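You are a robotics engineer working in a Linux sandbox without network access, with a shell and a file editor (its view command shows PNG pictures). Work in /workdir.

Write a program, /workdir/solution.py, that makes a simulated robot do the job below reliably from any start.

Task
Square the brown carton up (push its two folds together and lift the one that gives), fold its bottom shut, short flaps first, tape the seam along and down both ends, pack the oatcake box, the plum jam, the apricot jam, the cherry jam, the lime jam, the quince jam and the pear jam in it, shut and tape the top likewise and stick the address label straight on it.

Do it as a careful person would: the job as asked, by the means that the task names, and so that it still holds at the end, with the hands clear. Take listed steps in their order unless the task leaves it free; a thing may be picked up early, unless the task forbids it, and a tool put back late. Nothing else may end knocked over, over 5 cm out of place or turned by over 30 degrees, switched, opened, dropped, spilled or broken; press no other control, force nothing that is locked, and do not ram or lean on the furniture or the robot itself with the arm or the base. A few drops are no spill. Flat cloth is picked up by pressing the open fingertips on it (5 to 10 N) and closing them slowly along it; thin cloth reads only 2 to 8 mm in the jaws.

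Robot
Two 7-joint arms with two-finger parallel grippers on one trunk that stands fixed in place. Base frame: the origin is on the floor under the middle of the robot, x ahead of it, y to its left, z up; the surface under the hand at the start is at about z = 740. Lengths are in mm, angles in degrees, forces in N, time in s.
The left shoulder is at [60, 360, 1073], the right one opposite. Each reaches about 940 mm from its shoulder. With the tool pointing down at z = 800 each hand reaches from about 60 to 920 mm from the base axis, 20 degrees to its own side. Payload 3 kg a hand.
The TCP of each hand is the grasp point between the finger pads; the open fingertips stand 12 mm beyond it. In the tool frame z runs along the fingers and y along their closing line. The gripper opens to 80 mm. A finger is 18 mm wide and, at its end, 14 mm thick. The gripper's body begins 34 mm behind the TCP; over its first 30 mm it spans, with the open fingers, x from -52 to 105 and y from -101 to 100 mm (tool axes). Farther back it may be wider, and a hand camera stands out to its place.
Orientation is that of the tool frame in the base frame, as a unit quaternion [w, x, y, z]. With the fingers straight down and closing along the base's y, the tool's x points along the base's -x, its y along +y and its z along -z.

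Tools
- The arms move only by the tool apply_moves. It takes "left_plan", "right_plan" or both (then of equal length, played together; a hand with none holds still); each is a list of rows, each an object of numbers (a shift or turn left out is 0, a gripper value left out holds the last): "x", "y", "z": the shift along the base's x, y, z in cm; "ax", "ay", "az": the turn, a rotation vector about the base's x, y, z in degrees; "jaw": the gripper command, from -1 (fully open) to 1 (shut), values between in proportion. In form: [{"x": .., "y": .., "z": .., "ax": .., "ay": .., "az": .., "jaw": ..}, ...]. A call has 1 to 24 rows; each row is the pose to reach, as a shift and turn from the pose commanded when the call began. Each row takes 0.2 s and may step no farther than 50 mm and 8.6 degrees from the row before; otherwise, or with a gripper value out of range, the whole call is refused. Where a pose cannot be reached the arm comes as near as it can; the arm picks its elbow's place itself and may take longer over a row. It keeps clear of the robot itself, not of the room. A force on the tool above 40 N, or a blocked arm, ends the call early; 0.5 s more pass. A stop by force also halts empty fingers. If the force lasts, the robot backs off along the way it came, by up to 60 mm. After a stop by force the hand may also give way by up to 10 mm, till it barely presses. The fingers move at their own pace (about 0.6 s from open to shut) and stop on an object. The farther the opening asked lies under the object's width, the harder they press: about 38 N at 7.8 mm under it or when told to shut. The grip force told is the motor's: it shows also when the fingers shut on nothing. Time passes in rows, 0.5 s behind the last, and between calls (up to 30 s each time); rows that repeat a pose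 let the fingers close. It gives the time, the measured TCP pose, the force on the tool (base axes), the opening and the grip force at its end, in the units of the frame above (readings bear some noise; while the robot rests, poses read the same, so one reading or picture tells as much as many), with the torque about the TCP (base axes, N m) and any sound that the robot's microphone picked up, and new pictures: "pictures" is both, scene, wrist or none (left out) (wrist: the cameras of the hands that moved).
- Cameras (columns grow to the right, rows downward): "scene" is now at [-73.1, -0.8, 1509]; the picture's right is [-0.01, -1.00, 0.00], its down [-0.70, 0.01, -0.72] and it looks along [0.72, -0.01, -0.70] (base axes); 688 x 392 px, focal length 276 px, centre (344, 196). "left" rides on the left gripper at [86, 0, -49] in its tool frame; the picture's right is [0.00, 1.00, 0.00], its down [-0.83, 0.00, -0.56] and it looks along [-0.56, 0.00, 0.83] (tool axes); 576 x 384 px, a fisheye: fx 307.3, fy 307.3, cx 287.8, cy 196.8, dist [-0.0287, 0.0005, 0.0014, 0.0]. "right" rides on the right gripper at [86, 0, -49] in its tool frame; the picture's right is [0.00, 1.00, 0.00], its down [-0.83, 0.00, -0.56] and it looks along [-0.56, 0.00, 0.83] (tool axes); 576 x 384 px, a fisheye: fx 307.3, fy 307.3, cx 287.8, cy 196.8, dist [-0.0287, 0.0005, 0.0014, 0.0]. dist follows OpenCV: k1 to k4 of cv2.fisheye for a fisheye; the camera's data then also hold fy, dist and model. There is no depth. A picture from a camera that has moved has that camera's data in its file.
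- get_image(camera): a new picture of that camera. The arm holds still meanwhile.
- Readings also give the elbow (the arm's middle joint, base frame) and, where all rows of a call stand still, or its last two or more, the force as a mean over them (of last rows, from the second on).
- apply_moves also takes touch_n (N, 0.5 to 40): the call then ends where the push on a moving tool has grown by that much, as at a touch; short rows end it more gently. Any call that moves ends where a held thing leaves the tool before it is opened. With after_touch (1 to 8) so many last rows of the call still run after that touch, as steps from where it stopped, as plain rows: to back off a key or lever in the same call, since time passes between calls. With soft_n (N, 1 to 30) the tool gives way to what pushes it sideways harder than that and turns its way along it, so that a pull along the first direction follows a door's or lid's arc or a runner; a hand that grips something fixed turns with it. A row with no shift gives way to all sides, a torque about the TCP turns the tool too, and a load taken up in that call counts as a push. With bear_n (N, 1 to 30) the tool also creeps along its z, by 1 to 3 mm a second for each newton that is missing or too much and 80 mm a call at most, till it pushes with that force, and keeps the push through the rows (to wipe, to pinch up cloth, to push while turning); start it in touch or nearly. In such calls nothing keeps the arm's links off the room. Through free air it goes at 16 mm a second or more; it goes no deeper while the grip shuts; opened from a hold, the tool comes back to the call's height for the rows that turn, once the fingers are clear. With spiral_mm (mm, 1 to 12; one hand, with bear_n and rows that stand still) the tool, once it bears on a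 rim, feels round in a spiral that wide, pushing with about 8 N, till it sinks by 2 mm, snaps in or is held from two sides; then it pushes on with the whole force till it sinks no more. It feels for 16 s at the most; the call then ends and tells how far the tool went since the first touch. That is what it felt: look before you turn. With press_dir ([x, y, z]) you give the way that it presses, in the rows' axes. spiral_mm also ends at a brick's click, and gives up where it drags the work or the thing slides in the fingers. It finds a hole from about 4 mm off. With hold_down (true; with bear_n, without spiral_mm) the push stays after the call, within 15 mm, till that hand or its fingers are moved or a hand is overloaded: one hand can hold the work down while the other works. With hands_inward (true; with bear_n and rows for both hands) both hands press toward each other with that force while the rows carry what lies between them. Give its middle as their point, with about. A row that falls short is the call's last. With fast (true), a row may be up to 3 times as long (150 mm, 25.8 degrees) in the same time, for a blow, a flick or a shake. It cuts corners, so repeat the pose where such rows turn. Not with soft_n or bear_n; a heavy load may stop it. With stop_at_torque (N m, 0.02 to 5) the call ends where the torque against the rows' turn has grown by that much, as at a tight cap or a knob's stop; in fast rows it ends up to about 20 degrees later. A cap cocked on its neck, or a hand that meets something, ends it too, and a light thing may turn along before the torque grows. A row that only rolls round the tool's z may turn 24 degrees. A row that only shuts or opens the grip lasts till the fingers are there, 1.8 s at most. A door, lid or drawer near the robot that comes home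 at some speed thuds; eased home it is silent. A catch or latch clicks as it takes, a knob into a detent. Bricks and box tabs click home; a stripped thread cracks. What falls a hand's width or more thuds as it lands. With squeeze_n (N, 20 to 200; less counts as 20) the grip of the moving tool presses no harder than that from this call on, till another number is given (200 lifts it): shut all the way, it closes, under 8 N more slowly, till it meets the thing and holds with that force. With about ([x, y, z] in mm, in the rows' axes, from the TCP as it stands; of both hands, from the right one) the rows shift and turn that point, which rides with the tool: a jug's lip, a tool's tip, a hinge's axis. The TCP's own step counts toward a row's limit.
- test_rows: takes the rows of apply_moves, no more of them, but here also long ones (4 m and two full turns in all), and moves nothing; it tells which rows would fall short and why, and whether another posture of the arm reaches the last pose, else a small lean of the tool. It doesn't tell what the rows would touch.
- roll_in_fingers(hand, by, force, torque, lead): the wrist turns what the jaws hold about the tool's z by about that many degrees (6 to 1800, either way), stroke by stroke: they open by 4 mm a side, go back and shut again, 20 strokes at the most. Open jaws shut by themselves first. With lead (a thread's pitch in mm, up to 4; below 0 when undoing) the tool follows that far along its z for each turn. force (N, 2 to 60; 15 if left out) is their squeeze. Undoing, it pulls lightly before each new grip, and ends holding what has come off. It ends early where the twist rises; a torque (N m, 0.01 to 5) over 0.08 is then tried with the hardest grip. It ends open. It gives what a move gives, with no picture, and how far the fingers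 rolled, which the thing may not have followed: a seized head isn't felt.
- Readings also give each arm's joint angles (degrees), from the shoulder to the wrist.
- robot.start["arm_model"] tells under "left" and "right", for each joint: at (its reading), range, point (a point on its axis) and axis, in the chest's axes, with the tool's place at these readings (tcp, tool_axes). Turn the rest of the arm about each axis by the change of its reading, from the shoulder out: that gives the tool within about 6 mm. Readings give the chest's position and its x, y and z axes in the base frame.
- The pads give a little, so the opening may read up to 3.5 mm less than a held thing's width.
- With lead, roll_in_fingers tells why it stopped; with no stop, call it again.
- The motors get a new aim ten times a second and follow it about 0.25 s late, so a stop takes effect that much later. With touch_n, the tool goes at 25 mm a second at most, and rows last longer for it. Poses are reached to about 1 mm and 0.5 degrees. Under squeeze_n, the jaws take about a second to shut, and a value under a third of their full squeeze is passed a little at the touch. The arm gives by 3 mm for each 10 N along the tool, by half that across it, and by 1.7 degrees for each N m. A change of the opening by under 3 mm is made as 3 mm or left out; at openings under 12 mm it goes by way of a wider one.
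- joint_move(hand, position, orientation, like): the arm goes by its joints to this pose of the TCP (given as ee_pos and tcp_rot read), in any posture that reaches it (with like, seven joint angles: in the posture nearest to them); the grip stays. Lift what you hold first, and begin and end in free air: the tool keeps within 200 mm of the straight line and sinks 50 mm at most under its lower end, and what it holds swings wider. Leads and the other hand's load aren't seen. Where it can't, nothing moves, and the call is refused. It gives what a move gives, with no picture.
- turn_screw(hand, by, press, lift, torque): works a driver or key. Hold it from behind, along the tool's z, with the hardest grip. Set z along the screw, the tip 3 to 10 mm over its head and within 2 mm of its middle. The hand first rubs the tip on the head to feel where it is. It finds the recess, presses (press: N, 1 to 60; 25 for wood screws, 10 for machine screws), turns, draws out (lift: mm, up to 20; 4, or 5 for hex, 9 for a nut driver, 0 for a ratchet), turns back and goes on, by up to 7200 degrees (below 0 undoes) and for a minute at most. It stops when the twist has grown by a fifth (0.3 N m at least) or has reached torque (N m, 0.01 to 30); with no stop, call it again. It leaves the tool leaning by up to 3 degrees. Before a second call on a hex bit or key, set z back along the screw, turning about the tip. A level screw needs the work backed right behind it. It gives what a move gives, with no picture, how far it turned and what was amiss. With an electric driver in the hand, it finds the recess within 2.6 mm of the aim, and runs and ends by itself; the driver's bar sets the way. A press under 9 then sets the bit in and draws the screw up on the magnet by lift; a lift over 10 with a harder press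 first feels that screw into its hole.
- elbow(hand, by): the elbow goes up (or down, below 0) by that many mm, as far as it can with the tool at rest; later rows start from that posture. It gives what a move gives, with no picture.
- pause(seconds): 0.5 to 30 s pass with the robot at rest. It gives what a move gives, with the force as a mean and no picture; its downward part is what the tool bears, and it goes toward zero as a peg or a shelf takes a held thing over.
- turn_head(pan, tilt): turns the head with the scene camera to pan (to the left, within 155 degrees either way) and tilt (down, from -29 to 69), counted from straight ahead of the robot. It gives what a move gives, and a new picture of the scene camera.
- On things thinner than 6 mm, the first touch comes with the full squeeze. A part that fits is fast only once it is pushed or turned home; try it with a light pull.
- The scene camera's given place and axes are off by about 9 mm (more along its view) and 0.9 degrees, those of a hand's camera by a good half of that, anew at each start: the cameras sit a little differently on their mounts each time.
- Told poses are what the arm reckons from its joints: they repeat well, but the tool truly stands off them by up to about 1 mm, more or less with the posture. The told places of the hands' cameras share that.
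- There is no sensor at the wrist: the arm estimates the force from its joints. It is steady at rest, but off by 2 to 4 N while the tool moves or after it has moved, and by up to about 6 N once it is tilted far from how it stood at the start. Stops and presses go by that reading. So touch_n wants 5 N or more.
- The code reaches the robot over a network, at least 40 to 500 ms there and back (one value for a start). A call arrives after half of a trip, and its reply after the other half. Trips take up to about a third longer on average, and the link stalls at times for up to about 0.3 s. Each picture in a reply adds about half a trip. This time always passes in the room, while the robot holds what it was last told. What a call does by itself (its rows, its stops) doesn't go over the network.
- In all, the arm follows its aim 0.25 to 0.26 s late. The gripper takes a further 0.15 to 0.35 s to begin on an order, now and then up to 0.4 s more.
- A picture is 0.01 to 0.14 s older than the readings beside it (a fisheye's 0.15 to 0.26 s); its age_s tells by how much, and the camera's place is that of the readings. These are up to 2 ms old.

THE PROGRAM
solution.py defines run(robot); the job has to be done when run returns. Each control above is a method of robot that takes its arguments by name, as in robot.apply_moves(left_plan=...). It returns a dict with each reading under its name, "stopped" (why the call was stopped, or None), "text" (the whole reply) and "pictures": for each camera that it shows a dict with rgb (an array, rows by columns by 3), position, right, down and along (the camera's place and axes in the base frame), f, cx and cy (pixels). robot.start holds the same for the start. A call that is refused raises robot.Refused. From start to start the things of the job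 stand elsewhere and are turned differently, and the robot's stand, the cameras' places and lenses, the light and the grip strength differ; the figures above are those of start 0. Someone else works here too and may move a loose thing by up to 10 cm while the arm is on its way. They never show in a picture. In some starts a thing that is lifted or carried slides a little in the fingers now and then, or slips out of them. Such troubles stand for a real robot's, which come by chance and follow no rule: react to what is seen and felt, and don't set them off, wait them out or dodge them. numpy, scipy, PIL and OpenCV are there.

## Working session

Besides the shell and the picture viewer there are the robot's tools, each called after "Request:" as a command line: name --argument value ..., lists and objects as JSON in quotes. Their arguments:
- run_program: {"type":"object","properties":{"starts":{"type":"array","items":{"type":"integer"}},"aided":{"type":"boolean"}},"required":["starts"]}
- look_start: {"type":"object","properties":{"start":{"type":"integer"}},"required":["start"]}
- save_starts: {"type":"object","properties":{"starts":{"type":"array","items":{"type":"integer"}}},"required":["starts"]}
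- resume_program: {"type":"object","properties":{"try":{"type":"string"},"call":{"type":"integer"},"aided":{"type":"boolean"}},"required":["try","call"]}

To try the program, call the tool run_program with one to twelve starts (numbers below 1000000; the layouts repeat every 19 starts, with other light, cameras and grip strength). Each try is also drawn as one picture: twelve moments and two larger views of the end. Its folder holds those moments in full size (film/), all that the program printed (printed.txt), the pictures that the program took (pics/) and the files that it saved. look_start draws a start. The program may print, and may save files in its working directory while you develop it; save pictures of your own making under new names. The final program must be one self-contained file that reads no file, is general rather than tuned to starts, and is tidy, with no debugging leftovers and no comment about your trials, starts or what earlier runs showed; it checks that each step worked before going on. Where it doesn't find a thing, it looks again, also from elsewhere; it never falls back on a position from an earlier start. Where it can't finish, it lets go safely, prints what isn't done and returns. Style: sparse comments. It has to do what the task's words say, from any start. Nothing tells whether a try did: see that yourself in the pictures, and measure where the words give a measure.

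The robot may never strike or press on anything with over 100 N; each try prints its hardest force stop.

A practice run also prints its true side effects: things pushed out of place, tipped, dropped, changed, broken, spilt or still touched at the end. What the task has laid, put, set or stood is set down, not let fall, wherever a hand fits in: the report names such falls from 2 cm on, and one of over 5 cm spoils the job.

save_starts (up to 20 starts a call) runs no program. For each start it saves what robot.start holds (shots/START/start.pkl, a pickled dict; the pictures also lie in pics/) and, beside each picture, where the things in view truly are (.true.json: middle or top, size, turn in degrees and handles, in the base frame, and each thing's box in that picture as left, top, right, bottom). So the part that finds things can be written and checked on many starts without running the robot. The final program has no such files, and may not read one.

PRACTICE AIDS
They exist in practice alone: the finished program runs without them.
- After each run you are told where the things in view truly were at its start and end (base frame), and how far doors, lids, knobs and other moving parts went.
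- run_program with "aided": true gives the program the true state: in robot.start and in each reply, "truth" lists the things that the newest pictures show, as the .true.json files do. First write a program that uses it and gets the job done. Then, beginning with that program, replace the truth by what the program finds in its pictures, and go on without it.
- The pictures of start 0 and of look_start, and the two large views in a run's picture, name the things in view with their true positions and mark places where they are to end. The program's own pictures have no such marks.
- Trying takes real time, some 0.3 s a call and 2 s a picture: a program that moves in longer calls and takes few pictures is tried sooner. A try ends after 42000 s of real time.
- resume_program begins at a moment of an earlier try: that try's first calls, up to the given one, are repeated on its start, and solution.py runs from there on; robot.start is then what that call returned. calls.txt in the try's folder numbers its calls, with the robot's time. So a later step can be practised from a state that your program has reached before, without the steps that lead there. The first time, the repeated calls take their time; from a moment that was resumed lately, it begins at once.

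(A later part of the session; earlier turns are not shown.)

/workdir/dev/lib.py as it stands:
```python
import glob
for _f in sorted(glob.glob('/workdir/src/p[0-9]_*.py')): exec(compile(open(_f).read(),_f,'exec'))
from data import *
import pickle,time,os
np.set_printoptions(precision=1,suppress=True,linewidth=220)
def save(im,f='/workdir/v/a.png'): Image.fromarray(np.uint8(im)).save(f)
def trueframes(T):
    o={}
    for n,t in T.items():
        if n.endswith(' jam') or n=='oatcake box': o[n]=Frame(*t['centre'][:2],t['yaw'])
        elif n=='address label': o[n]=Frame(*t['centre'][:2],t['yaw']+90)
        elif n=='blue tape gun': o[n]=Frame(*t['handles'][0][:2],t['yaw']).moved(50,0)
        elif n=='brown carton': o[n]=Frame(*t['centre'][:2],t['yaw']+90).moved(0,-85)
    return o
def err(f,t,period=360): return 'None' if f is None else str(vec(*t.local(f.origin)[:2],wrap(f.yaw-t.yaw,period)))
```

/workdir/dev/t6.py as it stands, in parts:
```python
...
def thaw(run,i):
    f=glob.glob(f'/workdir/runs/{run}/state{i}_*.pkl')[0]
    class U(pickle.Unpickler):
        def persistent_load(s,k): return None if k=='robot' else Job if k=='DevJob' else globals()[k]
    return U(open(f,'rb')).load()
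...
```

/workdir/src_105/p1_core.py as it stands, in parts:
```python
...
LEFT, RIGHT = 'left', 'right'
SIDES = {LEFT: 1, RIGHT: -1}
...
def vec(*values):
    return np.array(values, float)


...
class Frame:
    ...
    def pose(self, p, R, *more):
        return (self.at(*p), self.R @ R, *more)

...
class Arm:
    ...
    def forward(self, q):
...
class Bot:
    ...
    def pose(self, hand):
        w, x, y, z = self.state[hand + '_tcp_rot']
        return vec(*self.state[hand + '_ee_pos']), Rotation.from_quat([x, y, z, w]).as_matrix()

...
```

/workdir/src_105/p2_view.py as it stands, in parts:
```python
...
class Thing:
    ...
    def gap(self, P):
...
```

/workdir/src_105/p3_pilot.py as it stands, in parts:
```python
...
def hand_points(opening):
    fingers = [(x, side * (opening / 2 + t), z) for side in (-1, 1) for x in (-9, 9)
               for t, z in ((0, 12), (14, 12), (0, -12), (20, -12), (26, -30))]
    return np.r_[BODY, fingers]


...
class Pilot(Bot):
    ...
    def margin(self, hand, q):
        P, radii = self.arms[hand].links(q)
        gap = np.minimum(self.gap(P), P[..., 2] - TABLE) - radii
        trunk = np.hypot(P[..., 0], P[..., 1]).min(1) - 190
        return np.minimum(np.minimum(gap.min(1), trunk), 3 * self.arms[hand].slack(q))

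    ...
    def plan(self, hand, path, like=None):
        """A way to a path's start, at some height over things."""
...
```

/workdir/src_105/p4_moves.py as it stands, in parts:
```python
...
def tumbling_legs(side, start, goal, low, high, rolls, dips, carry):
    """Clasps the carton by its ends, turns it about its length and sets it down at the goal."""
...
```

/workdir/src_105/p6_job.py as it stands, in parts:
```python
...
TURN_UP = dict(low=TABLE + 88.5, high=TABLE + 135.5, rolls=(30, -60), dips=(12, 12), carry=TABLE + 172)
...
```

```bash
cd /workdir/src; cat p2_view.py
```

```text
# ---------------------------------------------------------------- cameras

def ramp(value, zero, one):
    return np.clip((value - zero) / (one - zero), 0, 1)


def log_colours(rgb):
    """Redness and blueness against green, and brightness."""
    r, g, b = np.log(cv2.GaussianBlur(rgb, (0, 0), .7) + 3).transpose(2, 0, 1)
    return np.dstack([r - g, b - g, g])


def table_colour(picture):
    """The largest greenish surface in a picture; all colours are judged against it."""
    colours = log_colours(cv2.blur(np.asarray(picture['rgb'], np.float32), (5, 5))).reshape(-1, 3)
    colours = colours[colours[:, 2] > 3.8]
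    green = np.median(colours[colours[:, 0] < np.percentile(colours[:, 0], 8)], 0)
    for _ in range(4):
        green = np.median(colours[(abs(colours - green)[:, :2] < .05).all(1)], 0)
    return green


COLOURS = {
    'green': lambda r, b, light: ramp(abs(r), .11, .06) * ramp(b, .12, .06) * ramp(light, -1.5, -1.2),
    'solid': lambda r, b, light: ramp(np.hypot(r, b), .08, .16) * ramp(np.hypot(r - .16, b - .085), .04, .08),
    'brass': lambda r, b, light: ramp(abs(r - .33), .14, .07) * ramp(abs(b + .68), .36, .24),
    'gold': lambda r, b, light: np.maximum(ramp(r, .14, .26) * ramp(b, -.3, -.42) * ramp(b, -1.05, -.9),
                                           ramp(light, .45, .6) * ramp(b - r, -.08, -.2)),
    'yellow': lambda r, b, light: ramp(r, .1, .22) * ramp(b, -.75, -.98),
    'brown': lambda r, b, light: ramp(r - b / 2, .2, .36) * ramp(b, -.95, -.75),
    'blue': lambda r, b, light: ramp(b - r / 2, .22, .42),
    'white': lambda r, b, light: ramp(light, -.05, .25) * ramp(b, -.02, .05) * ramp(r, .03, .1),
}


class View:
    """A picture with its camera; mount is the camera's true shift and turn from its told place."""

    def __init__(self, picture, green, mount):
        self.rgb = np.asarray(picture['rgb'], np.float32)
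        self.colours = (log_colours(self.rgb) - green).astype(np.float32)
        self.fields = {}
        self.focal = vec(picture['f'], picture.get('fy', picture['f']))
        self.centre = vec(picture['cx'], picture['cy'])
        self.dist = picture['dist'] if picture.get('model') == 'fisheye' else None
        self.told = vec(*picture['position']), Rotation.from_matrix(
            np.c_[picture['right'], picture['down'], picture['along']]).as_matrix()
        self.seat(mount)
        self.clear = np.ones(self.rgb.shape[:2], np.float32)
        if self.dist is not None:
            v, u = np.indices(self.clear.shape)
            off = abs(u - self.centre[0])
            self.clear[(v > self.centre[1] + 58) & (off > 75) | (np.hypot(off, v - self.centre[1]) > 310)] = 0

    def seat(self, mount):
        self.position = self.told[0] + self.told[1] @ mount[:3]
        self.axes = self.told[1] @ turn(mount[3:])

    def bend(self, t):
        return 1 + sum(k * t ** (2 * i + 2) for i, k in enumerate(self.dist))

    def project(self, P):
        Q = (P - self.position) @ self.axes
        if self.dist is None:
            return self.centre + self.focal * Q[..., :2] / np.maximum(Q[..., 2:], 1e-6)
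        r = np.hypot(Q[..., :1], Q[..., 1:2]) + 1e-9
        t = np.arctan2(r, Q[..., 2:])
        return self.centre + self.focal * Q[..., :2] * t * self.bend(np.minimum(t, 1.4)) / r

    def rays(self, pixels):
        flat = (pixels - self.centre) / self.focal
        t = r = np.linalg.norm(flat, axis=-1, keepdims=True) + 1e-9
        for _ in range(4):
            t = r / self.bend(t)
        return np.concatenate([flat / r * np.sin(t), np.cos(t)], -1) @ self.axes.T

    def without(self, things):
        view = copy(self)
        view.clear = self.clear.copy()
        for thing in things:
            outline = self.project(thing.frame.points(thing.corners()))
            outline = outline[np.linalg.norm(outline - self.centre, axis=1) < 400]
            if len(outline):
                cv2.fillConvexPoly(view.clear, cv2.convexHull(np.int32(outline)), 0)
        return view

    def field(self, colour):
        if colour not in self.fields:
            self.fields[colour] = COLOURS[colour](*self.colours.transpose(2, 0, 1)).astype(np.float32)
        return self.fields[colour]

    def edges(self, pixels, outward, colour, reach):
        """Where a colour ends along these lines in the picture, and how clearly."""
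        steps = np.arange(-reach - 4, reach + 4.1, .5)
        lines = pixels[:, None] + outward[:, None] * steps[:, None]
        profile = sample(self.field(colour), lines)
        drop = cv2.filter2D(profile, -1, vec(*[1] * 6, 0, 0, 0, *[-1] * 6)[None] / 6) - abs(steps) / reach / 12
        drop[:, abs(steps) > reach] = -1
        rough = drop.argmax(1)
        rows = np.arange(len(pixels))
        change = np.linalg.norm(np.gradient(cv2.blur(sample(self.rgb, lines), (3, 1)), axis=1), axis=2)
        weights = change ** 3 * np.exp(-((steps - steps[rough, None]) / 2) ** 2) + 1e-9
        found = pixels + outward * ((weights @ steps) / weights.sum(1))[:, None]
        return found, drop[rows, rough] * sample(self.clear, found[None])[0]


def sample(image, pixels):
    pixels = pixels.astype(np.float32)
    return cv2.remap(image, pixels[..., 0], pixels[..., 1], cv2.INTER_LINEAR)


def overhead(views, colour, frame, xs, ys, z):
    """A map of one colour at one height, the mean of all views, and where it is seen at all."""
    P = frame.points(np.dstack([*np.meshgrid(xs, ys), np.full((len(ys), len(xs)), z)]))
    total, seen = 0, 0
    for view in views:
        pixels, rays = view.project(P), view.position - P
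        weight = sample(view.clear, pixels) * ramp(rays[..., 2] / np.linalg.norm(rays, axis=2), .2, .9) ** 2
        total, seen = total + weight * sample(view.field(colour), pixels), seen + weight
    return (total / np.maximum(seen, 1e-3)).astype(np.float32), seen > 1e-3


def normals(view, P, along, out):
    """The picture's unit directions across an edge, pointing to the side of out."""
    pixels = view.project(P)
    across = (view.project(P + along) - pixels) @ np.array([[0, 1], [-1, 0]])
    across *= np.sign(((view.project(P + out) - pixels) * across).sum(1, keepdims=True))
    return pixels, across / (np.linalg.norm(across, axis=1, keepdims=True) + 1e-9)


# ---------------------------------------------------------------- things on the table

def disc(x, y, z, radius):
    N = np.array([vec(cos(a), sin(a), 0) for a in range(0, 360, 10)])
    return vec(x, y, z) + radius * N, N


def oblong(x, y, z, length, width, trim=5):
    P, N = [], []
    for angle, half, side in ((0, length, width), (90, width, length), (180, length, width), (270, width, length)):
        for t in np.linspace(trim - side / 2, side / 2 - trim, max(3, min(24, int(side / 5)))):
            P.append(vec(x, y, z) + Rz(angle) @ vec(half / 2, t, 0))
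            N.append(Rz(angle)[:, 0])
    return np.array(P), np.array(N)


def arch(start, end, radius):
    P = np.array([vec(x, radius * cos(a), TABLE + 25 + radius * sin(a))
                  for x, way in ((start, 1), (end, -1)) for a in np.linspace(15, 165, 9)[::way]])
    return P, 0 * P


class Kind:
    """How a thing looks from above (rims of one colour) and the room it takes.

    A rim that is not flat counts only where it faces away from the camera.
    A block is (x, y, half length, half width, corner radius, top).
    It is found where it has the least score, as has its mark, and half of each rim lies within some pixels of an edge."""

    def __init__(self, name, colour, rims, flat, yaws, blocks, least=.4, within=2.2, mark=None):
        self.name, self.colour, self.rims, self.yaws, self.blocks = name, colour, rims, yaws, blocks
        self.least, self.within, self.mark = least, within, mark
        self.P, self.N = (np.concatenate(parts) for parts in zip(*rims))
        self.rim = np.concatenate([np.full(len(rim[0]), k) for k, rim in enumerate(rims)])
        self.flat = np.array(flat)[self.rim]
        self.top = self.P[:, 2].mean()

    def stencil(self, yaw, cell, slant):
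        half = int((np.linalg.norm(self.P[:, :2], axis=1).max() + np.ptp(self.P[:, 2])) / cell) + 6
        mask = np.zeros((2 * half + 1,) * 2, np.uint8)
        for P, _ in self.rims:
            outline = (P @ Rz(yaw).T)[:, :2] + (self.top - P[:, 2:]) * slant
            cv2.fillPoly(mask, [np.int32((outline / cell + half) * 16)], 1, shift=4)
        inner = cv2.erode(mask, np.ones((3, 3)))
        ring = cv2.dilate(mask, np.ones((9, 9))) - cv2.dilate(mask, np.ones((3, 3)))
        return (inner / inner.sum() - ring / ring.sum()).astype(np.float32)

    def scores(self, views, frame, xs, ys):
        plan, _ = overhead(views, self.colour, frame, xs, ys, self.top)
        x, y, z = frame.local(np.mean([view.position for view in views], 0))
        stencils = [self.stencil(yaw, xs[1] - xs[0], vec(x, y) / (z - self.top)) for yaw in self.yaws]
        scores = np.array([cv2.filter2D(plan, -1, stencil, borderType=cv2.BORDER_CONSTANT) for stencil in stencils])
        return np.sqrt(scores.clip(0) * self.mark.scores(views, frame, xs, ys).clip(0)) if self.mark else scores

    def search(self, views, frame, length, width, count=1, cell=3):
        """The best places for it in an oblong round a frame, as (score, frame)."""
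        xs, ys = np.arange(-length / 2, length / 2, cell), np.arange(-width / 2, width / 2, cell)
        scores, found = self.scores(views, frame, xs, ys), []
        for _ in range(count):
            k, j, i = np.unravel_index(scores.argmax(), scores.shape)
            found.append((float(scores[k, j, i]), frame.moved(xs[i], ys[j], self.yaws[k])))
            scores[:, np.hypot(*np.meshgrid(xs - xs[i], ys - ys[j])) < 42] = -1
        return found

    def sightings(self, view, frame, reach):
        """Rim points with the pixels where they are seen; which points these are, and which were looked for."""
        P, N = frame.points(self.P), self.N @ frame.R.T
        pixels, outward = normals(view, P, np.cross(UP, N), N)
        rays = P - view.position
        rays /= np.linalg.norm(rays, axis=1, keepdims=True)
        due = (self.flat | ((rays * N).sum(1) > -.05)) & (rays[:, 2] < -.3) & (sample(view.clear, pixels[None])[0] > .9)
        found, strength = view.edges(pixels, outward, self.colour, reach)
        good = due & (strength > .4)
        return (self.P[good], found[good], outward[good]), good, due

    def fit(self, views, frame, reaches=(10, 5, 3)):
        """Moves a frame onto the rims in the pictures. Gives it, or None unless each rim matches."""
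        for reach in reaches:
            seen, good, due = zip(*(self.sightings(view, frame, reach) for view in views))
            if np.sum(good) < 8:
                return None
            result = least_squares(
                lambda x: np.concatenate([misses(view, frame.moved(*x), *s) for view, s in zip(views, seen)]),
                np.zeros(3 if len(self.yaws) > 1 else 2), loss='cauchy', f_scale=reach / 4)
            frame = frame.moved(*result.x)
        matched, wanted = self.rim[np.nonzero(good)[1]][abs(result.fun) < self.within], self.rim[np.nonzero(due)[1]]
        if all((matched == k).sum() > max(4, (wanted == k).sum() / 2) for k in range(len(self.rims))):
            return frame
        return None


def misses(view, frame, P, found, outward):
    return ((view.project(frame.points(P)) - found) * outward).sum(1)


def plain_top(views, box):
    """Whether the oatcake box shows its top, not a printed side."""
    return overhead(views, 'yellow', box, np.arange(-42, 43, 2), np.arange(-14, 15, 2), BOX.top)[0].mean() > .88


JAR_TOP, LABEL_TOP = TABLE + 64, TABLE + 75
JAR = Kind('jar', 'gold', [disc(0, 0, JAR_TOP, 22.1)], [False], [0], [(0, 0, 0, 0, 25, JAR_TOP)])
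LID_ON_EDGE = Kind('lid', 'brass', [arch(23, 33, 23)], [True], range(-180, 180, 6), [])
FALLEN_JAR = Kind('jar', 'solid', [oblong(2, 0, TABLE + 25 + 22 * sin(a), 58, 44 * cos(a), 1) for a in range(-50, 51, 25)],
                  [True] * 5, LID_ON_EDGE.yaws, [(0, 0, 32, 25, 0, TABLE + 50)], least=.56, mark=LID_ON_EDGE)
BOX = Kind('oatcake box', 'yellow', [oblong(0, 0, TABLE + 60, 100, 40)], [False], range(-90, 90, 5),
           [(0, 0, 50, 20, 0, TABLE + 60)])
FALLEN_BOX = Kind('oatcake box', 'solid', [oblong(0, 0, TABLE + 40, 100, 60)], [False], BOX.yaws,
                  [(0, 0, 50, 30, 0, TABLE + 40)])
LABEL = Kind('label', 'white', [oblong(0, 0, LABEL_TOP, 114, 76)], [True], range(-90, 90, 5),
             [(26, 0, 59, 60, 0, LABEL_TOP), (0, 0, 57, 38, 0, LABEL_TOP)], least=.6, within=6)
STUCK_LABEL = Kind('label', 'white', [oblong(0, 0, TABLE + 105, 114, 76)], [True], range(-90, 90, 5), [])
GUN = Kind('tape gun', 'blue', [oblong(-44.4, 0, TABLE + 43.7, 131, 21, 7), disc(79, 27, TABLE + 55, 37)], [False, True],
           range(-180, 180, 5),
           [(-46, 0, 64, 11, 0, TABLE + 45), (79, 26, 0, 0, 55, TABLE + 58), (155, -25, 30, 10, 12, TABLE + 55)])
FLAT = Kind('flat carton', 'brown', [oblong(0, 0, TABLE + 9, 268, 410)], [False], range(-60, 60, 2),
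            [(0, 0, 136, 205, 0, TABLE + 14)])


class Thing:
    def __init__(self, kind, frame):
        self.name = kind.name
        self.become(kind, frame)

    def become(self, kind, frame):
        self.kind, self.frame, self.blocks = kind, frame, kind.blocks

    def corners(self):
        return np.array([(x + i * (length + radius * .85), y + j * (width + radius * .85), z)
                         for x, y, length, width, radius, top in self.blocks
                         for i in (-1, 0, 1) for j in (-1, 0, 1) for z in (TABLE, top)])

    def gap(self, P):
        Q = self.frame.local(P)
        gap = np.inf
        for x, y, length, width, radius, top in self.blocks:
            beside = np.linalg.norm(np.maximum(abs(Q[..., :2] - (x, y)) - (length, width), 0), axis=-1) - radius
            over = Q[..., 2] - top
            gap = np.minimum(gap, np.where((beside > 0) & (over > 0), np.hypot(beside, over), np.maximum(beside, over)))
        return gap


def find_table(views):
    """The frame at the middle of the table's near edge, with x into the table, and its half width."""
    xs, ys = np.arange(-200, 1500, 5), np.arange(-1300, 1300, 5)
    plan, _ = overhead(views, 'green', BASE, xs, ys, TABLE)
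    mask = cv2.morphologyEx(np.uint8(cv2.blur(plan, (3, 3)) > .5), cv2.MORPH_OPEN, np.ones((7, 7)))
    _, parts, stats, _ = cv2.connectedComponentsWithStats(mask)
    j, i = np.nonzero((stats[:, cv2.CC_STAT_AREA] > 1500)[parts] & (mask > 0))
    if not len(i):
        raise Trouble('no table in sight')
    P = np.c_[xs[i], ys[j], 0 * i]
    rect = cv2.minAreaRect(np.float32(P[:, :2]))
    frame = Frame(0, 0, wrap(rect[2], 90, about=bearing(rect[0])))
    low, high = frame.local(P).min(0), frame.local(P).max(0)
    return frame.moved(low[0], (low[1] + high[1]) / 2), (high[1] - low[1]) / 2


def calibrate(views, jars):
    """Finds how each hand's camera sits on its mount from the jars' lids, seen from all sides."""
    hands = list(views)
    spread = np.tile(vec(4, 4, 4, .4, .4, .4), len(hands))
    x = np.r_[0 * spread, np.ravel([(f.x, f.y) for f in jars])]

    def place(x):
        for hand, mount in zip(hands, x[:len(spread)].reshape(-1, 6)):
            for view in views[hand]:
                view.seat(mount)
        return [Frame(*xy, 0) for xy in x[len(spread):].reshape(-1, 2)]

    def residuals(x):
        frames = place(x)
        return np.concatenate([x[:len(spread)] / spread] + [misses(view, frames[k], *s) / 2 for view, k, s in seen])

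    seen = []
    for view in sum(views.values(), []):
        for k, rough in enumerate(jars):
            score, frame = JAR.search([view], rough, 96, 96)[0]
            frame = JAR.fit([view], frame) if score > .5 and frame.distance(rough) < 22 else None
            if frame is not None:
                seen.append((view, k, JAR.sightings(view, frame, 3)[0]))
    for scale in (5, .7):
        x = least_squares(residuals, x, loss='cauchy', f_scale=scale, x_scale='jac').x
    place(x)
    return dict(zip(hands, x[:len(spread)].reshape(-1, 6)))


JAMS = {'plum': (.30, .08, -1.35), 'apricot': (.42, -.40, -.83), 'cherry': (.53, -.03, -1.15),
        'lime': (-.03, -.40, -.64), 'quince': (.60, -.16, -.96), 'pear': (.19, -.41, -.42)}


def name_jams(views, jars):
    """Names the jars by the colour under their lids, and gives them in the order of packing."""
    costs = []
    for jar in jars:
        P, N = disc(jar.frame.x, jar.frame.y, JAR_TOP - 19, 24)
        colours = [np.mean(list(JAMS.values()), 0)]
        for view in views:
            rays = (view.position - P) / np.linalg.norm(view.position - P, axis=1, keepdims=True)
            pixels = view.project(P)[None]
            seen = ((rays * N).sum(1) > .4) & (rays[:, 2] > .55) & (sample(view.clear, pixels)[0] > .9)
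            colours += list(sample(view.colours, pixels)[0][seen])
        costs.append((((np.median(colours, 0) - list(JAMS.values())) * (1, 1, .4)) ** 2).sum(1))
    jars = [jars[i] for i in linear_sum_assignment(np.transpose(costs))[1]]
    for jar, name in zip(jars, JAMS):
        jar.name = name + ' jam'
    return jars
```

```bash
cd /workdir; python3 dev/lg.py 106_start68 'CARTON|FAIL|THINGS|REFIND|STEP' | cut -c1-260; python3 dev/lg.py 106_start68 95 165 | cut -c1-250; ls runs/106_start68 | head -60
```

```text
0 STEP 0 looking round wall 0
20 THINGS [('oatca', 665, 416, -14), ('label', 931, 379, 6), ('tape ', 913, -325, 22), ('flat ', 707, 105, -2), ('plum ', 777, 539, 0), ('quinc', 645, -320, 0), ('lime ', 650, -209, 0), ('apric', 664, 530, 0), ('cherr', 787, 361, 0), ('pear ', 732, -203, 0)] t
20 STEP 1 making room wall 31
91 STEP 2 squaring the carton wall 156
115 CARTON lying 2 guess (703.3, -61.7, 0.0) [85] got (699.3, -62.4, -1.2) [84] 0.62 true (700.5, -63.5, -0.2) [82] [81.8]
115 STEP 3 standing it bottom up wall 213
134 CARTON lying 2 guess (699.3, -62.4, -1.2) [85] got (695.5, -14.3, 2.3) [24] 0.74 true (697.5, -10.5, 2.1) [23] [22.8]
148 CARTON lying 2 guess (695.5, -14.3, 2.3) [85] got (703.3, 18.0, -1.1) [24] 0.76 true (705.0, 21.5, -1.4) [22] [22.3]
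162 CARTON lying 2 guess (703.3, 18.0, -1.1) [85] got (713.0, 49.4, -4.3) [24] 0.77 true (714.5, 53.5, -4.0) [22] [22.1]
162 FAIL <lambda>:1895>tumble:1698 Trouble('the hands get no hold on the carton')
95 get_i square:1645>open_out:1662>look:1235  
96 get_i square:1645>open_out:1662>look:1235  
97 apply square:1645>open_out:1668>play:237 l[714 317 757]F[-4 22 4]w48 r[704 -107 756]F[1 -20 5]w48 
98 apply square:1645>open_out:1669>play:237 l[713 283 754]F[-3 9 2]w48 r[703 -113 854]F[0 -6 3]w48 
99 apply square:1645>open_out:1669>play:237 l[706 172 756]F[-5 5 2]w48 r[704 -153 912]F[1 -4 6]w48 
100 apply square:1645>open_out:1669>play:237 l[704 102 756]F[-5 6 2]w48 r[704 -144 921]F[-1 -2 6]w48 
101 apply press:289>shift:267>play:237 l[704 102 756]F[-4 5 2]w48 r[704 -144 918]F[0 -2 6]w48 
102 apply press:289>shift:267>play:237 l[704 101 756]F[-4 5 2]w48 r[704 -144 918]F[0 -1 6]w48 
103 apply press:289>shift:267>play:237 l[704 101 756]F[-4 5 2]w48 r[704 -144 916]F[-1 -1 5]w48 
104 apply press:289>shift:267>play:237 l[704 101 756]F[-4 4 2]w48 r[704 -144 914]F[0 -2 6]w48 
105 apply press:289>shift:267>play:237 l[704 101 756]F[-4 5 2]w48 r[704 -143 913]F[0 -1 6]w48 
106 apply press:289>shift:267>play:237 l[704 101 756]F[-4 4 2]w48 r[704 -143 912]F[-1 0 8]w48 
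107 apply square:1645>open_out:1673>play:237 l[704 190 906]F[-3 0 1]w48 r[704 -144 910]F[-1 -1 3]w48 
108 apply square:1645>open_out:1674>play:237 l[704 190 906]F[-3 0 1]w48 r[704 -93 884]F[0 2 4]w48 
109 apply square:1645>open_out:1676>play:237 l[704 190 906]F[-4 1 0]w48 r[704 -68 866]F[-1 0 6]w48 row 9 (right hand): changed by as much as was asked
110 apply square:1645>open_out:1677>play:237 l[704 190 906]F[-4 1 0]w48 r[703 -150 920]F[-1 0 3]w48 
111 apply square:1645>open_out:1677>play:237 l[704 190 906]F[-5 1 0]w48 r[703 -239 984]F[-2 -1 3]w48 
112 apply inspect:1327>travel:792>play:237 l[704 189 1029]F[-4 0 1]w80 r[703 -312 1029]F[1 1 3]w80 
113 pause inspect:1328>look:1234>rest:257 l[704 189 1029]F[-4 0 2]w80 r[704 -312 1029]F[0 0 3]w80 
114 get_i square:1648>inspect:1328>look:1235  
115 get_i square:1648>inspect:1328>look:1235  
115 CARTON lying 2 guess (703.3, -61.7, 0.0) [85] got (699.3, -62.4, -1.2) [84] 0.62 true (700.5, -63.5, -0.2) [82] [81.8]
115 STEP 3 standing it bottom up wall 213
116 apply travel:783>change_posture:807>play:237 l[640 124 939]F[-5 1 0]w80 r[703 -313 1029]F[-1 -1 3]w80 
117 apply travel:783>change_posture:807>play:237 l[702 106 981]F[-5 0 0]w80 r[703 -313 1029]F[0 0 2]w80 
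118 joint travel:783>change_posture:811>reposture:295 l[701 106 981]F[-5 -1 1]w80 r[703 -312 1029]F[-1 1 1]w80 
119 apply begin:1624>travel:792>play:237 l[702 106 981]F[-4 0 1]w71 r[698 -270 1004]F[-2 1 3]w71 
120 apply begin:1624>travel:792>play:237 l[702 106 981]F[-4 1 0]w71 r[694 -231 980]F[-1 1 3]w71 
121 apply tumble:1688>play:237 l[702 103 911]F[-5 0 1]w71 r[694 -228 911]F[1 1 1]w71 
122 apply tumble:1689>play:237 l[701 91 832]F[-4 1 0]w71 r[694 -216 831]F[-1 0 4]w71 
123 apply tumble:1690>play:237 l[701 69 831]F[-4 0 0]w71 r[695 -194 830]F[0 1 3]w71 
124 apply tumble:1691>play:237 l[701 66 831]F[-4 1 -2]w71 r[695 -192 831]F[0 1 3]w71 
125 apply back_out:1630>shift:267>play:237 l[702 77 856]F[-4 -1 0]w71 r[695 -200 856]F[-2 1 4]w71 
126 apply back_out:1630>shift:267>play:237 l[701 97 871]F[-3 1 -2]w71 r[694 -221 870]F[-2 2 2]w71 
127 apply back_out:1630>shift:267>play:237 l[701 96 970]F[-4 0 -1]w71 r[694 -221 970]F[-1 1 2]w71 
128 apply travel:783>change_posture:807>play:237 l[701 96 971]F[-4 0 0]w71 r[669 -249 971]F[-1 1 3]w71 
129 apply travel:783>change_posture:807>play:237 l[701 96 971]F[-4 2 0]w71 r[695 -313 1030]F[-2 0 2]w71 
130 apply inspect:1327>travel:792>play:237 l[703 144 1002]F[-4 0 0]w80 r[694 -312 1030]F[-1 1 3]w80 
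131 apply inspect:1327>travel:792>play:237 l[705 188 1031]F[-3 -1 2]w80 r[694 -313 1030]F[0 0 2]w80 
132 pause inspect:1328>look:1234>rest:257 l[705 188 1030]F[-3 0 2]w80 r[694 -313 1030]F[0 0 2]w80 
133 get_i tumble:1696>inspect:1328>look:1235  
134 get_i tumble:1696>inspect:1328>look:1235  
134 CARTON lying 2 guess (699.3, -62.4, -1.2) [85] got (695.5, -14.3, 2.3) [24] 0.74 true (697.5, -10.5, 2.1) [23] [22.8]
135 apply begin:1624>travel:792>play:237 l[696 170 1005]F[-3 1 0]w71 r[697 -242 1003]F[-1 1 3]w71 
136 apply begin:1624>travel:792>play:237 l[687 154 980]F[-3 0 0]w71 r[701 -182 981]F[-2 1 2]w71 
137 apply tumble:1688>play:237 l[687 151 911]F[-4 0 0]w71 r[700 -180 912]F[-2 -1 3]w71 
138 apply tumble:1689>play:237 l[687 138 831]F[-4 0 2]w71 r[700 -168 831]F[-1 -1 3]w71 
139 apply tumble:1690>play:237 l[689 116 830]F[-3 2 0]w71 r[699 -145 831]F[-1 0 1]w71 
140 apply tumble:1691>play:237 l[689 114 830]F[-2 1 0]w71 r[698 -143 831]F[1 -1 2]w71 
141 apply back_out:1630>shift:267>play:237 l[688 124 855]F[-6 0 -1]w71 r[699 -153 856]F[0 1 2]w71 
142 apply back_out:1630>shift:267>play:237 l[687 144 871]F[-4 -1 0]w71 r[700 -173 871]F[-1 1 4]w71 
143 apply back_out:1630>shift:267>play:237 l[688 143 971]F[-4 -1 -1]w71 r[700 -172 971]F[0 0 1]w71 
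144 apply inspect:1327>travel:792>play:237 l[687 191 1002]F[-4 1 0]w80 r[702 -220 1001]F[-1 0 2]w80 
145 apply inspect:1327>travel:792>play:237 l[685 235 1030]F[-3 0 0]w80 r[705 -264 1030]F[0 1 2]w80 
146 pause inspect:1328>look:1234>rest:257 l[685 235 1030]F[-3 0 1]w80 r[705 -264 1030]F[0 1 2]w80 
147 get_i tumble:1696>inspect:1328>look:1235  
148 get_i tumble:1696>inspect:1328>look:1235  
148 CARTON lying 2 guess (695.5, -14.3, 2.3) [85] got (703.3, 18.0, -1.1) [24] 0.76 true (705.0, 21.5, -1.4) [22] [22.3]
149 apply begin:1624>travel:792>play:237 l[696 209 1003]F[-4 -1 2]w71 r[702 -204 1004]F[-2 0 3]w71 
150 apply begin:1624>travel:792>play:237 l[705 187 981]F[-4 -1 1]w71 r[699 -150 981]F[-1 1 3]w71 
151 apply tumble:1688>play:237 l[706 184 911]F[-4 -1 0]w71 r[699 -147 910]F[0 2 3]w71 
152 apply tumble:1689>play:237 l[705 172 831]F[-4 0 0]w71 r[699 -136 831]F[-2 0 2]w71 
153 apply tumble:1690>play:237 l[704 150 830]F[-5 0 1]w71 r[700 -113 830]F[0 1 2]w71 
154 apply tumble:1691>play:237 l[705 147 831]F[-3 0 1]w71 r[700 -111 830]F[-1 1 2]w71 
155 apply back_out:1630>shift:267>play:237 l[705 157 855]F[-4 1 -1]w71 r[700 -121 855]F[-1 0 2]w71 
156 apply back_out:1630>shift:267>play:237 l[705 177 871]F[-5 0 0]w71 r[699 -141 870]F[0 1 1]w71 
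157 apply back_out:1630>shift:267>play:237 l[705 176 971]F[-3 -1 0]w71 r[699 -141 970]F[1 2 1]w71 
158 apply inspect:1327>travel:792>play:237 l[707 225 1001]F[-5 -1 -1]w80 r[699 -188 1002]F[0 2 3]w80 
159 apply inspect:1327>travel:792>play:237 l[708 268 1030]F[-2 1 1]w80 r[699 -232 1030]F[-2 1 2]w80 
160 pause inspect:1328>look:1234>rest:257 l[708 268 1030]F[-2 1 1]w80 r[699 -232 1030]F[-2 1 2]w80 
161 get_i tumble:1696>inspect:1328>look:1235  
162 get_i tumble:1696>inspect:1328>look:1235  
162 CARTON lying 2 guess (703.3, 18.0, -1.1) [85] got (713.0, 49.4, -4.3) [24] 0.77 true (714.5, 53.5, -4.0) [22] [22.1]
162 FAIL <lambda>:1895>tumble:1698 Trouble('the hands get no hold on the carton')
163 get_i   
164 get_i   
calls.txt
film
film.png
log.jsonl
p003_left.png
p004_right.png
p007_left.png
p008_right.png
p011_left.png
p012_right.png
p015_left.png
p016_right.png
p019_left.png
p020_right.png
p023_left.png
p035_left.png
p047_right.png
p061_right.png
p075_right.png
p090_left.png
p091_right.png
p095_left.png
p096_right.png
p114_left.png
p115_right.png
p133_left.png
p134_right.png
p147_left.png
p148_right.png
p161_left.png
p162_right.png
p163_left.png
p164_right.png
pics
printed.txt
solution.py
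state1_20.pkl
state2_91.pkl
state3_115.pkl
```

```bash
cd /workdir; for r in runs/09[5-9]* runs/10*; do python3 dev/lg.py $(basename $r) 'CARTON lying' 2>/dev/null | sed "s|^|$(basename $r) |" | cut -c1-200; done; python3 dev/lg.py 106_start68 91 98 | cut -c1-250; sed -n 110,128p runs/106_start68/calls.txt | cut -c1-200; ls runs/106_start68/film
```

```text
095_start51 121 CARTON lying 2 guess (685.7, 36.5, 23.3) [85] got (684.7, 37.7, 23.2) [84] 0.69 true (687.0, 37.0, 23.2) [81] [81.4]
095_start52 99 CARTON lying 2 guess (650.8, -11.4, -0.8) [85] got (646.9, -8.5, -1.7) [82] 0.67 true (648.0, -9.0, -0.9) [81] [80.6]
095_start53 111 CARTON lying 2 guess (715.3, 23.9, 12.6) [85] got (708.3, -29.7, 8.6) [6] 0.82 true (847.4, -130.3, -80.7) [5] [4.7]
095_start53 127 CARTON lying 2 guess (715.3, -76.0, 8.6) [85] got (719.9, -109.2, 7.7) [78] 0.69 true (720.5, -109.5, 8.7) [79] [79.0]
095_start54 85 CARTON lying 2 guess (685.2, -64.2, 0.7) [85] got (685.1, -60.2, -0.4) [78] 0.68 true (686.5, -59.5, -0.2) [78] [78.1]
095_start55 97 CARTON lying 2 guess (691.2, -41.3, 6.0) [85] got (688.0, -45.2, 6.3) [80] 0.68 true (688.0, -44.0, 6.1) [79] [79.4]
095_start56 87 CARTON lying 2 guess (732.3, -85.9, 8.2) [85] got (733.7, -84.6, 7.2) [82] 0.67 true (734.0, -86.0, 8.0) [81] [80.7]
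095_start57 104 CARTON lying 2 guess (686.8, -62.3, 0.8) [85] got (687.2, -66.7, 0.2) [82] 0.68 true (688.5, -68.0, 0.7) [81] [80.9]
095_start61 115 CARTON lying 2 guess (690.3, -75.6, 1.0) [85] got (687.6, -81.2, 0.3) [82] 0.68 true (687.0, -80.5, 0.9) [81] [81.2]
106_start65 100 CARTON lying 2 guess (652.3, -22.9, 0.6) [85] got (651.6, -28.2, -0.8) [82] 0.67 true (652.5, -28.0, 0.7) [81] [80.8]
106_start67 100 CARTON lying 2 guess (686.7, -64.7, 0.7) [85] got (687.8, -69.9, 0.9) [82] 0.67 true (688.5, -69.0, 0.7) [81] [81.2]
106_start68 115 CARTON lying 2 guess (703.3, -61.7, 0.0) [85] got (699.3, -62.4, -1.2) [84] 0.62 true (700.5, -63.5, -0.2) [82] [81.8]
106_start68 134 CARTON lying 2 guess (699.3, -62.4, -1.2) [85] got (695.5, -14.3, 2.3) [24] 0.74 true (697.5, -10.5, 2.1) [23] [22.8]
106_start68 148 CARTON lying 2 guess (695.5, -14.3, 2.3) [85] got (703.3, 18.0, -1.1) [24] 0.76 true (705.0, 21.5, -1.4) [22] [22.3]
106_start68 162 CARTON lying 2 guess (703.3, 18.0, -1.1) [85] got (713.0, 49.4, -4.3) [24] 0.77 true (714.5, 53.5, -4.0) [22] [22.1]
106_start69 100 CARTON lying 2 guess (687.4, -64.3, 0.7) [85] got (689.5, -65.8, -0.1) [82] 0.68 true (689.5, -65.5, 0.7) [81] [81.2]
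106_start70 115 CARTON lying 2 guess (657.3, 24.8, 23.9) [85] got (655.7, 18.5, 24.0) [82] 0.69 true (656.0, 16.5, 23.7) [80] [80.2]
106_start71 97 CARTON lying 2 guess (651.8, -11.0, 0.0) [85] got (651.1, -12.8, -0.6) [82] 0.68 true (650.5, -13.0, -0.2) [80] [80.4]
106_start72 116 CARTON lying 2 guess (700.1, -91.0, 6.4) [85] got (701.1, -93.0, 6.2) [82] 0.69 true (701.5, -94.0, 6.4) [81] [80.6]
106_start73 86 CARTON lying 2 guess (685.8, -65.1, 0.4) [85] got (685.8, -68.8, -0.5) [82] 0.69 true (686.5, -69.0, 0.2) [81] [80.9]
91 get_i make_room:1547>look_over:1475>look:1235  
91 STEP 2 squaring the carton wall 156
92 apply begin:1624>travel:792>play:237 l[715 332 866]F[-2 -1 2]w48 r[700 -123 867]F[-1 1 2]w48 
93 apply square:1645>open_out:1661>play:237 l[715 332 806]F[-2 1 1]w48 r[699 -123 806]F[-1 0 2]w48 
94 pause open_out:1662>look:1234>rest:257 l[715 332 806]F[-2 1 2]w48 r[699 -123 806]F[-1 0 2]w48 
95 get_i square:1645>open_out:1662>look:1235  
96 get_i square:1645>open_out:1662>look:1235  
97 apply square:1645>open_out:1668>play:237 l[714 317 757]F[-4 22 4]w48 r[704 -107 756]F[1 -20 5]w48 
98 apply square:1645>open_out:1669>play:237 l[713 283 754]F[-3 9 2]w48 r[703 -113 854]F[0 -6 3]w48 
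110 228.6 s apply_moves
111 232.1 s apply_moves
112 234.9 s apply_moves
113 236.3 s pause
114 236.7 s get_image
115 237.2 s get_image
116 241.9 s apply_moves
117 245.5 s apply_moves
118 248.6 s joint_move
119 252.6 s apply_moves
120 256.1 s apply_moves
121 257.9 s apply_moves
122 260.7 s apply_moves
123 262.8 s apply_moves
124 264.2 s apply_moves
125 265.7 s apply_moves
126 267.2 s apply_moves
127 269.8 s apply_moves
128 273.9 s apply_moves
00_0s.png
01_19s.png
02_46s.png
03_63s.png
04_82s.png
05_107s.png
06_131s.png
07_170s.png
08_202s.png
09_237s.png
10_301s.png
11_350s.png
```

View /workdir/runs/106_start68/film.png

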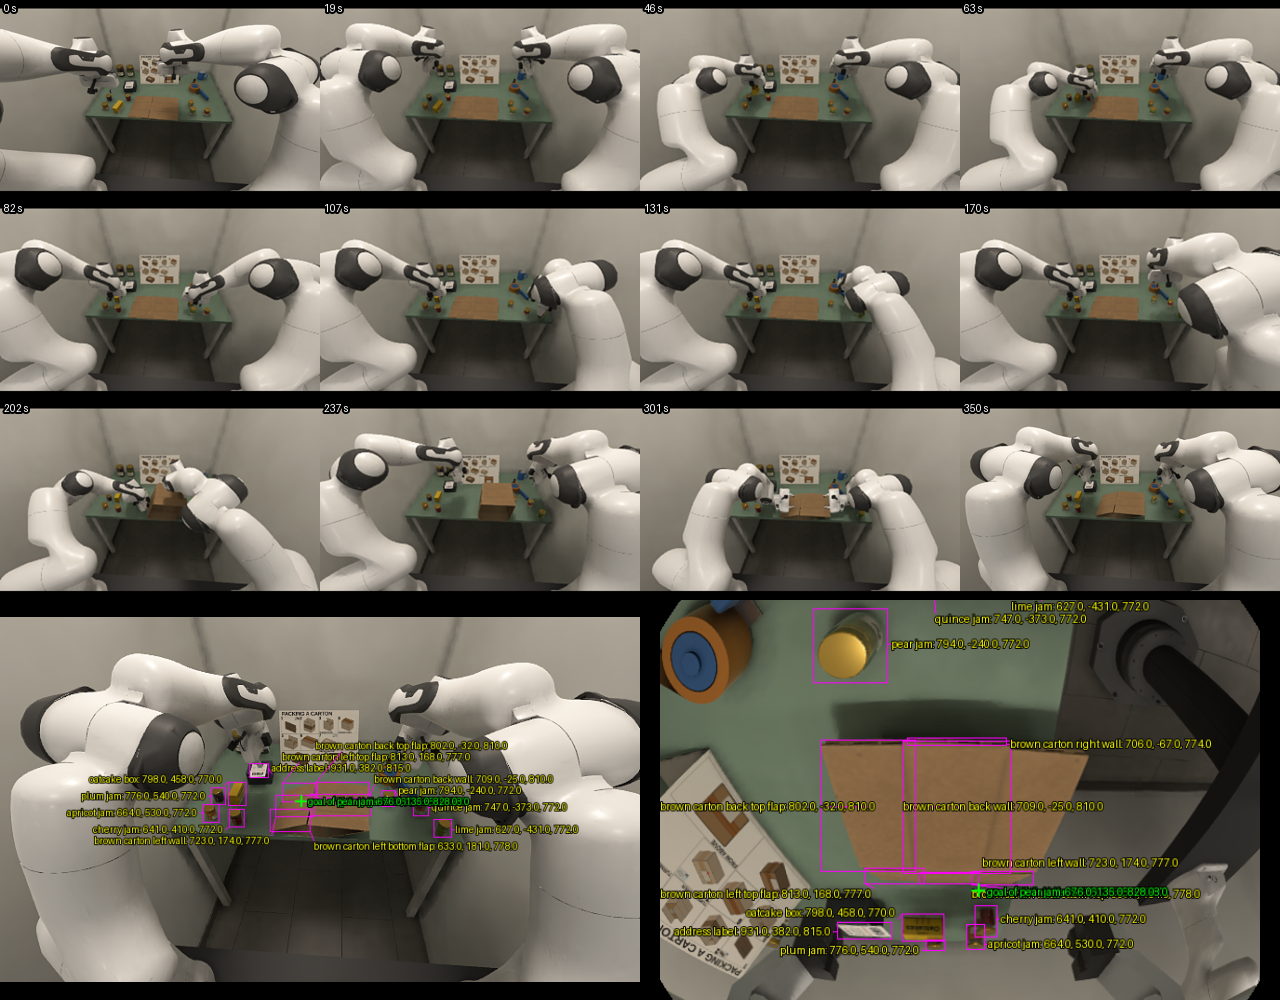

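```bash
cd /workdir/dev; cat t78.py; cat t6.py | head -60; python3 - <<'P'
import json
for l in open('/workdir/runs/106_start68/log.jsonl'):
    r=json.loads(l)
    if r['call']!='say' and 113<=r['n']<=122 and 'left_joint angles' in r: print(r['n'],r['call'],r['left_joint angles'],r['left_ee_pos'],r['left_tcp_rot'],r['left_contact_force'],r['time_s'],r['note'])
P
```

```text
from t6 import *
run='103_start53'
job=thaw(run,7); bot=job.bot
rs={r['n']:r for r in log(run) if 'right_ee_pos' in r}
job.carton.frame=Frame(672.7,-57.8,-11.1); job.carton.blocks=bounds(TOP_UP([-60,-58,0,0]))
for n in 269,272:
  bot.state=rs[n]; bot.aim={h:bot.pose(h) for h in SIDES}
  for hand in SIDES:
    path=[job.carton.frame.pose(*w) for w in sum(spread_long_legs(SIDES[hand]),[])]
    w=bot.plan(hand,path); print(n,hand,bot.joints(hand),round(w.margin,1),round(w.plain,1),len(w.arc),len(w.postures),[round(stretch(hand,*p[:2])) for p in path])
    if n==272 and hand==LEFT:
      Q=bot.postures(hand,*path[0][:2]); M=bot.trace(hand,Q,densify(path))[1]; print(len(Q), np.sort(M)[::-1][:8]); q=Q[M.argmax()][None]
      for i,wp in enumerate(densify(path)):
        q,miss=bot.arms[hand].follow(q,*wp[:2]); P,radii=bot.arms[hand].links(q)
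        print(i,wp[0],q[0],miss.round(1),bot.margin(hand,q).round(1))
from lib import *
import io
def thaw(run,i):
    f=glob.glob(f'/workdir/runs/{run}/state{i}_*.pkl')[0]
    class U(pickle.Unpickler):
        def persistent_load(s,k): return None if k=='robot' else Job if k=='DevJob' else globals()[k]
    return U(open(f,'rb')).load()
def view_of(job,p): return View(p,job.green[p['hand']],job.mounts[p['hand']])
def draw(v,P,col=(255,0,0),im=None):
    im=v.rgb.copy()*1.6 if im is None else im
    for u in v.project(P): cv2.circle(im,tuple(np.int32(u*16)),12,col,-1,shift=4)
    return np.clip(im,0,255)
if __name__=='__main__':
  ims=[]
  for run,ns in (('068_start0',(129,)),('068_start3',(140,147))):
    job=thaw(run,1)
    TT={}
    for p in pics(run):
        TT.update(p['truth'])
        if p['rec']['n'] in ns:
            v=view_of(job,p); T=trueframes(TT); g=T['blue tape gun']; ims.append(draw(v,g.points(GUN.P)))
  save(np.hstack(ims))
113 pause [-33.3, 31.8, 53.9, 97.4, -13.6, 59.3, -68.5] [703.9, 188.8, 1029.4] [0.087, 0.704, 0.7, -0.086] [-3.6, -0.2, 1.6] 236.3 
116 apply_moves [-31.4, 42.5, 49.5, 101.9, 20.6, 61.7, -14.4] [640.1, 124.5, 939.2] [-0.128, 0.12, 0.897, -0.406] [-4.7, 0.9, 0.5] 241.9 
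117 apply_moves [-36.9, 47.7, 54.9, 104.6, 61.6, 48.3, 21.0] [701.9, 105.7, 980.8] [-0.295, -0.41, 0.651, -0.567] [-4.8, 0.2, 0.3] 245.5 
118 joint_move [16.6, 32.8, -11.6, 103.4, 95.3, 78.8, 15.0] [701.0, 106.2, 980.6] [-0.293, -0.41, 0.65, -0.569] [-4.8, -0.7, 1.1] 248.6 
119 apply_moves [16.5, 32.9, -11.5, 103.2, 95.2, 78.8, 15.1] [702.1, 106.5, 981.3] [-0.293, -0.41, 0.65, -0.569] [-3.7, -0.3, 0.7] 252.6 
120 apply_moves [16.4, 32.9, -11.5, 103.2, 95.2, 78.8, 15.1] [702.2, 106.5, 981.1] [-0.293, -0.41, 0.65, -0.569] [-3.5, 1.1, 0.0] 256.1 
121 apply_moves [15.1, 40.7, -9.7, 100.7, 97.1, 78.8, 9.7] [702.1, 103.0, 911.2] [-0.293, -0.41, 0.65, -0.569] [-4.6, 0.4, 1.4] 257.9 
122 apply_moves [15.3, 50.8, -8.6, 95.4, 100.0, 78.6, 4.8] [701.3, 90.8, 831.5] [-0.293, -0.409, 0.65, -0.569] [-4.0, 1.1, 0.4] 260.7 
```

```bash
cd /workdir/dev; cat > t80.py <<'P'
from t6 import *
run='106_start68'
job=thaw(run,3); bot=job.bot
rs={r['n']:r for r in log(run) if 'right_ee_pos' in r}
bot.state=rs[113]; bot.aim={h:bot.pose(h) for h in SIDES}
print(job.carton.blocks, vars(job.carton.frame))
path=sum(tumbling_legs(1,job.carton.frame,job.work,**TURN_UP),[])
w=bot.plan(LEFT,path); print(w.margin,w.plain,len(w.arc),len(w.postures))
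for p,R,*_ in w.arc: 
    P=p+hand_points(80)@R.T
    print(p,round(job.carton.gap(P).min(),1),round(P[:,2].min()))
a,b=vec(*rs[117]['left_joint angles']),vec(*rs[118]['left_joint angles'])
for s in np.linspace(0,1,11):
    q=(a+(b-a)*s)[None]; p,R,_,_=bot.arms[LEFT].forward(q); P=p[0]+hand_points(80)@R[0].T
    print(p[0],round(job.carton.gap(P).min(),1),round(P[:,2].min()),bot.margin(LEFT,q))
P
python3 t80.py
```

```text
[(0, 0, np.float64(134.0), np.float64(131.88491937775055), 0, np.float64(915.0687222126064)), (0, 0, np.float64(134.0), np.float64(131.88491937775055), 0, np.float64(915.0687222126064))] {'x': 699.2821792855326, 'y': -62.406876734236675, 'yaw': -1.2000000000000002, 'origin': array([699.3, -62.4,   0. ]), 'R': array([[ 1.,  0.,  0.],
       [-0.,  1., -0.],
       [-0.,  0.,  1.]])}
20.795125370593837 0.43246253302608295 27 5
[ 703.9  188.8 1029.4] 149.7 1015
[ 696.9  184.  1018. ] 137.9 1000
[ 690.   179.2 1006.6] 126.4 985
[683.4 174.4 997. ] 116.2 972
[676.8 169.5 987.4] 106.3 958
[670.9 164.7 979.5] 97.6 947
[665.  159.9 971.7] 88.9 936
[660.1 155.2 965.4] 81.6 927
[655.2 150.5 959.2] 74.4 918
[651.4 145.9 954.5] 68.6 911
[647.6 141.3 949.8] 62.9 905
[645.1 137.  946.5] 58.6 900
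[642.7 132.7 943.2] 54.5 894
[641.6 128.7 941.2] 51.8 887
[640.6 124.7 939.2] 49.1 880
[641.1 121.2 938.5] 47.8 876
[641.5 117.6 937.7] 46.4 872
[643.4 114.6 938.2] 46.3 870
[645.4 111.7 938.7] 46.1 869
[648.7 109.4 940.3] 47.1 869
[652.1 107.1 942. ] 44.8 870
[656.7 105.6 944.9] 40.8 873
[661.4 104.1 947.8] 37.1 876
[667.2 103.4 951.9] 35.3 881
[673.  102.8 956. ] 33.8 886
[686.6 103.5 967. ] 32.8 900
[701.5 106.2 980.8] 39.5 919
[701.1 105.3 980.2] 38.7 919 [114.9]
[691.6  98.6 952.9] 20.8 896 [130.8]
[684.   95.2 931.6] 14.1 879 [131.6]
[678.8  94.5 916.4] 12.9 866 [120.]
[676.2  95.5 907.4] 13.0 859 [113.1]
[676.2  97.7 904.5] 15.1 857 [111.]
[678.5 100.2 907.9] 18.2 859 [113.6]
[682.7 102.7 917.4] 20.7 867 [120.9]
[688.4 104.6 932.8] 22.7 880 [132.9]
[694.7 105.8 954.1] 27.7 897 [149.1]
[701.  106.1 980.9] 39.5 919 [169.1]
```

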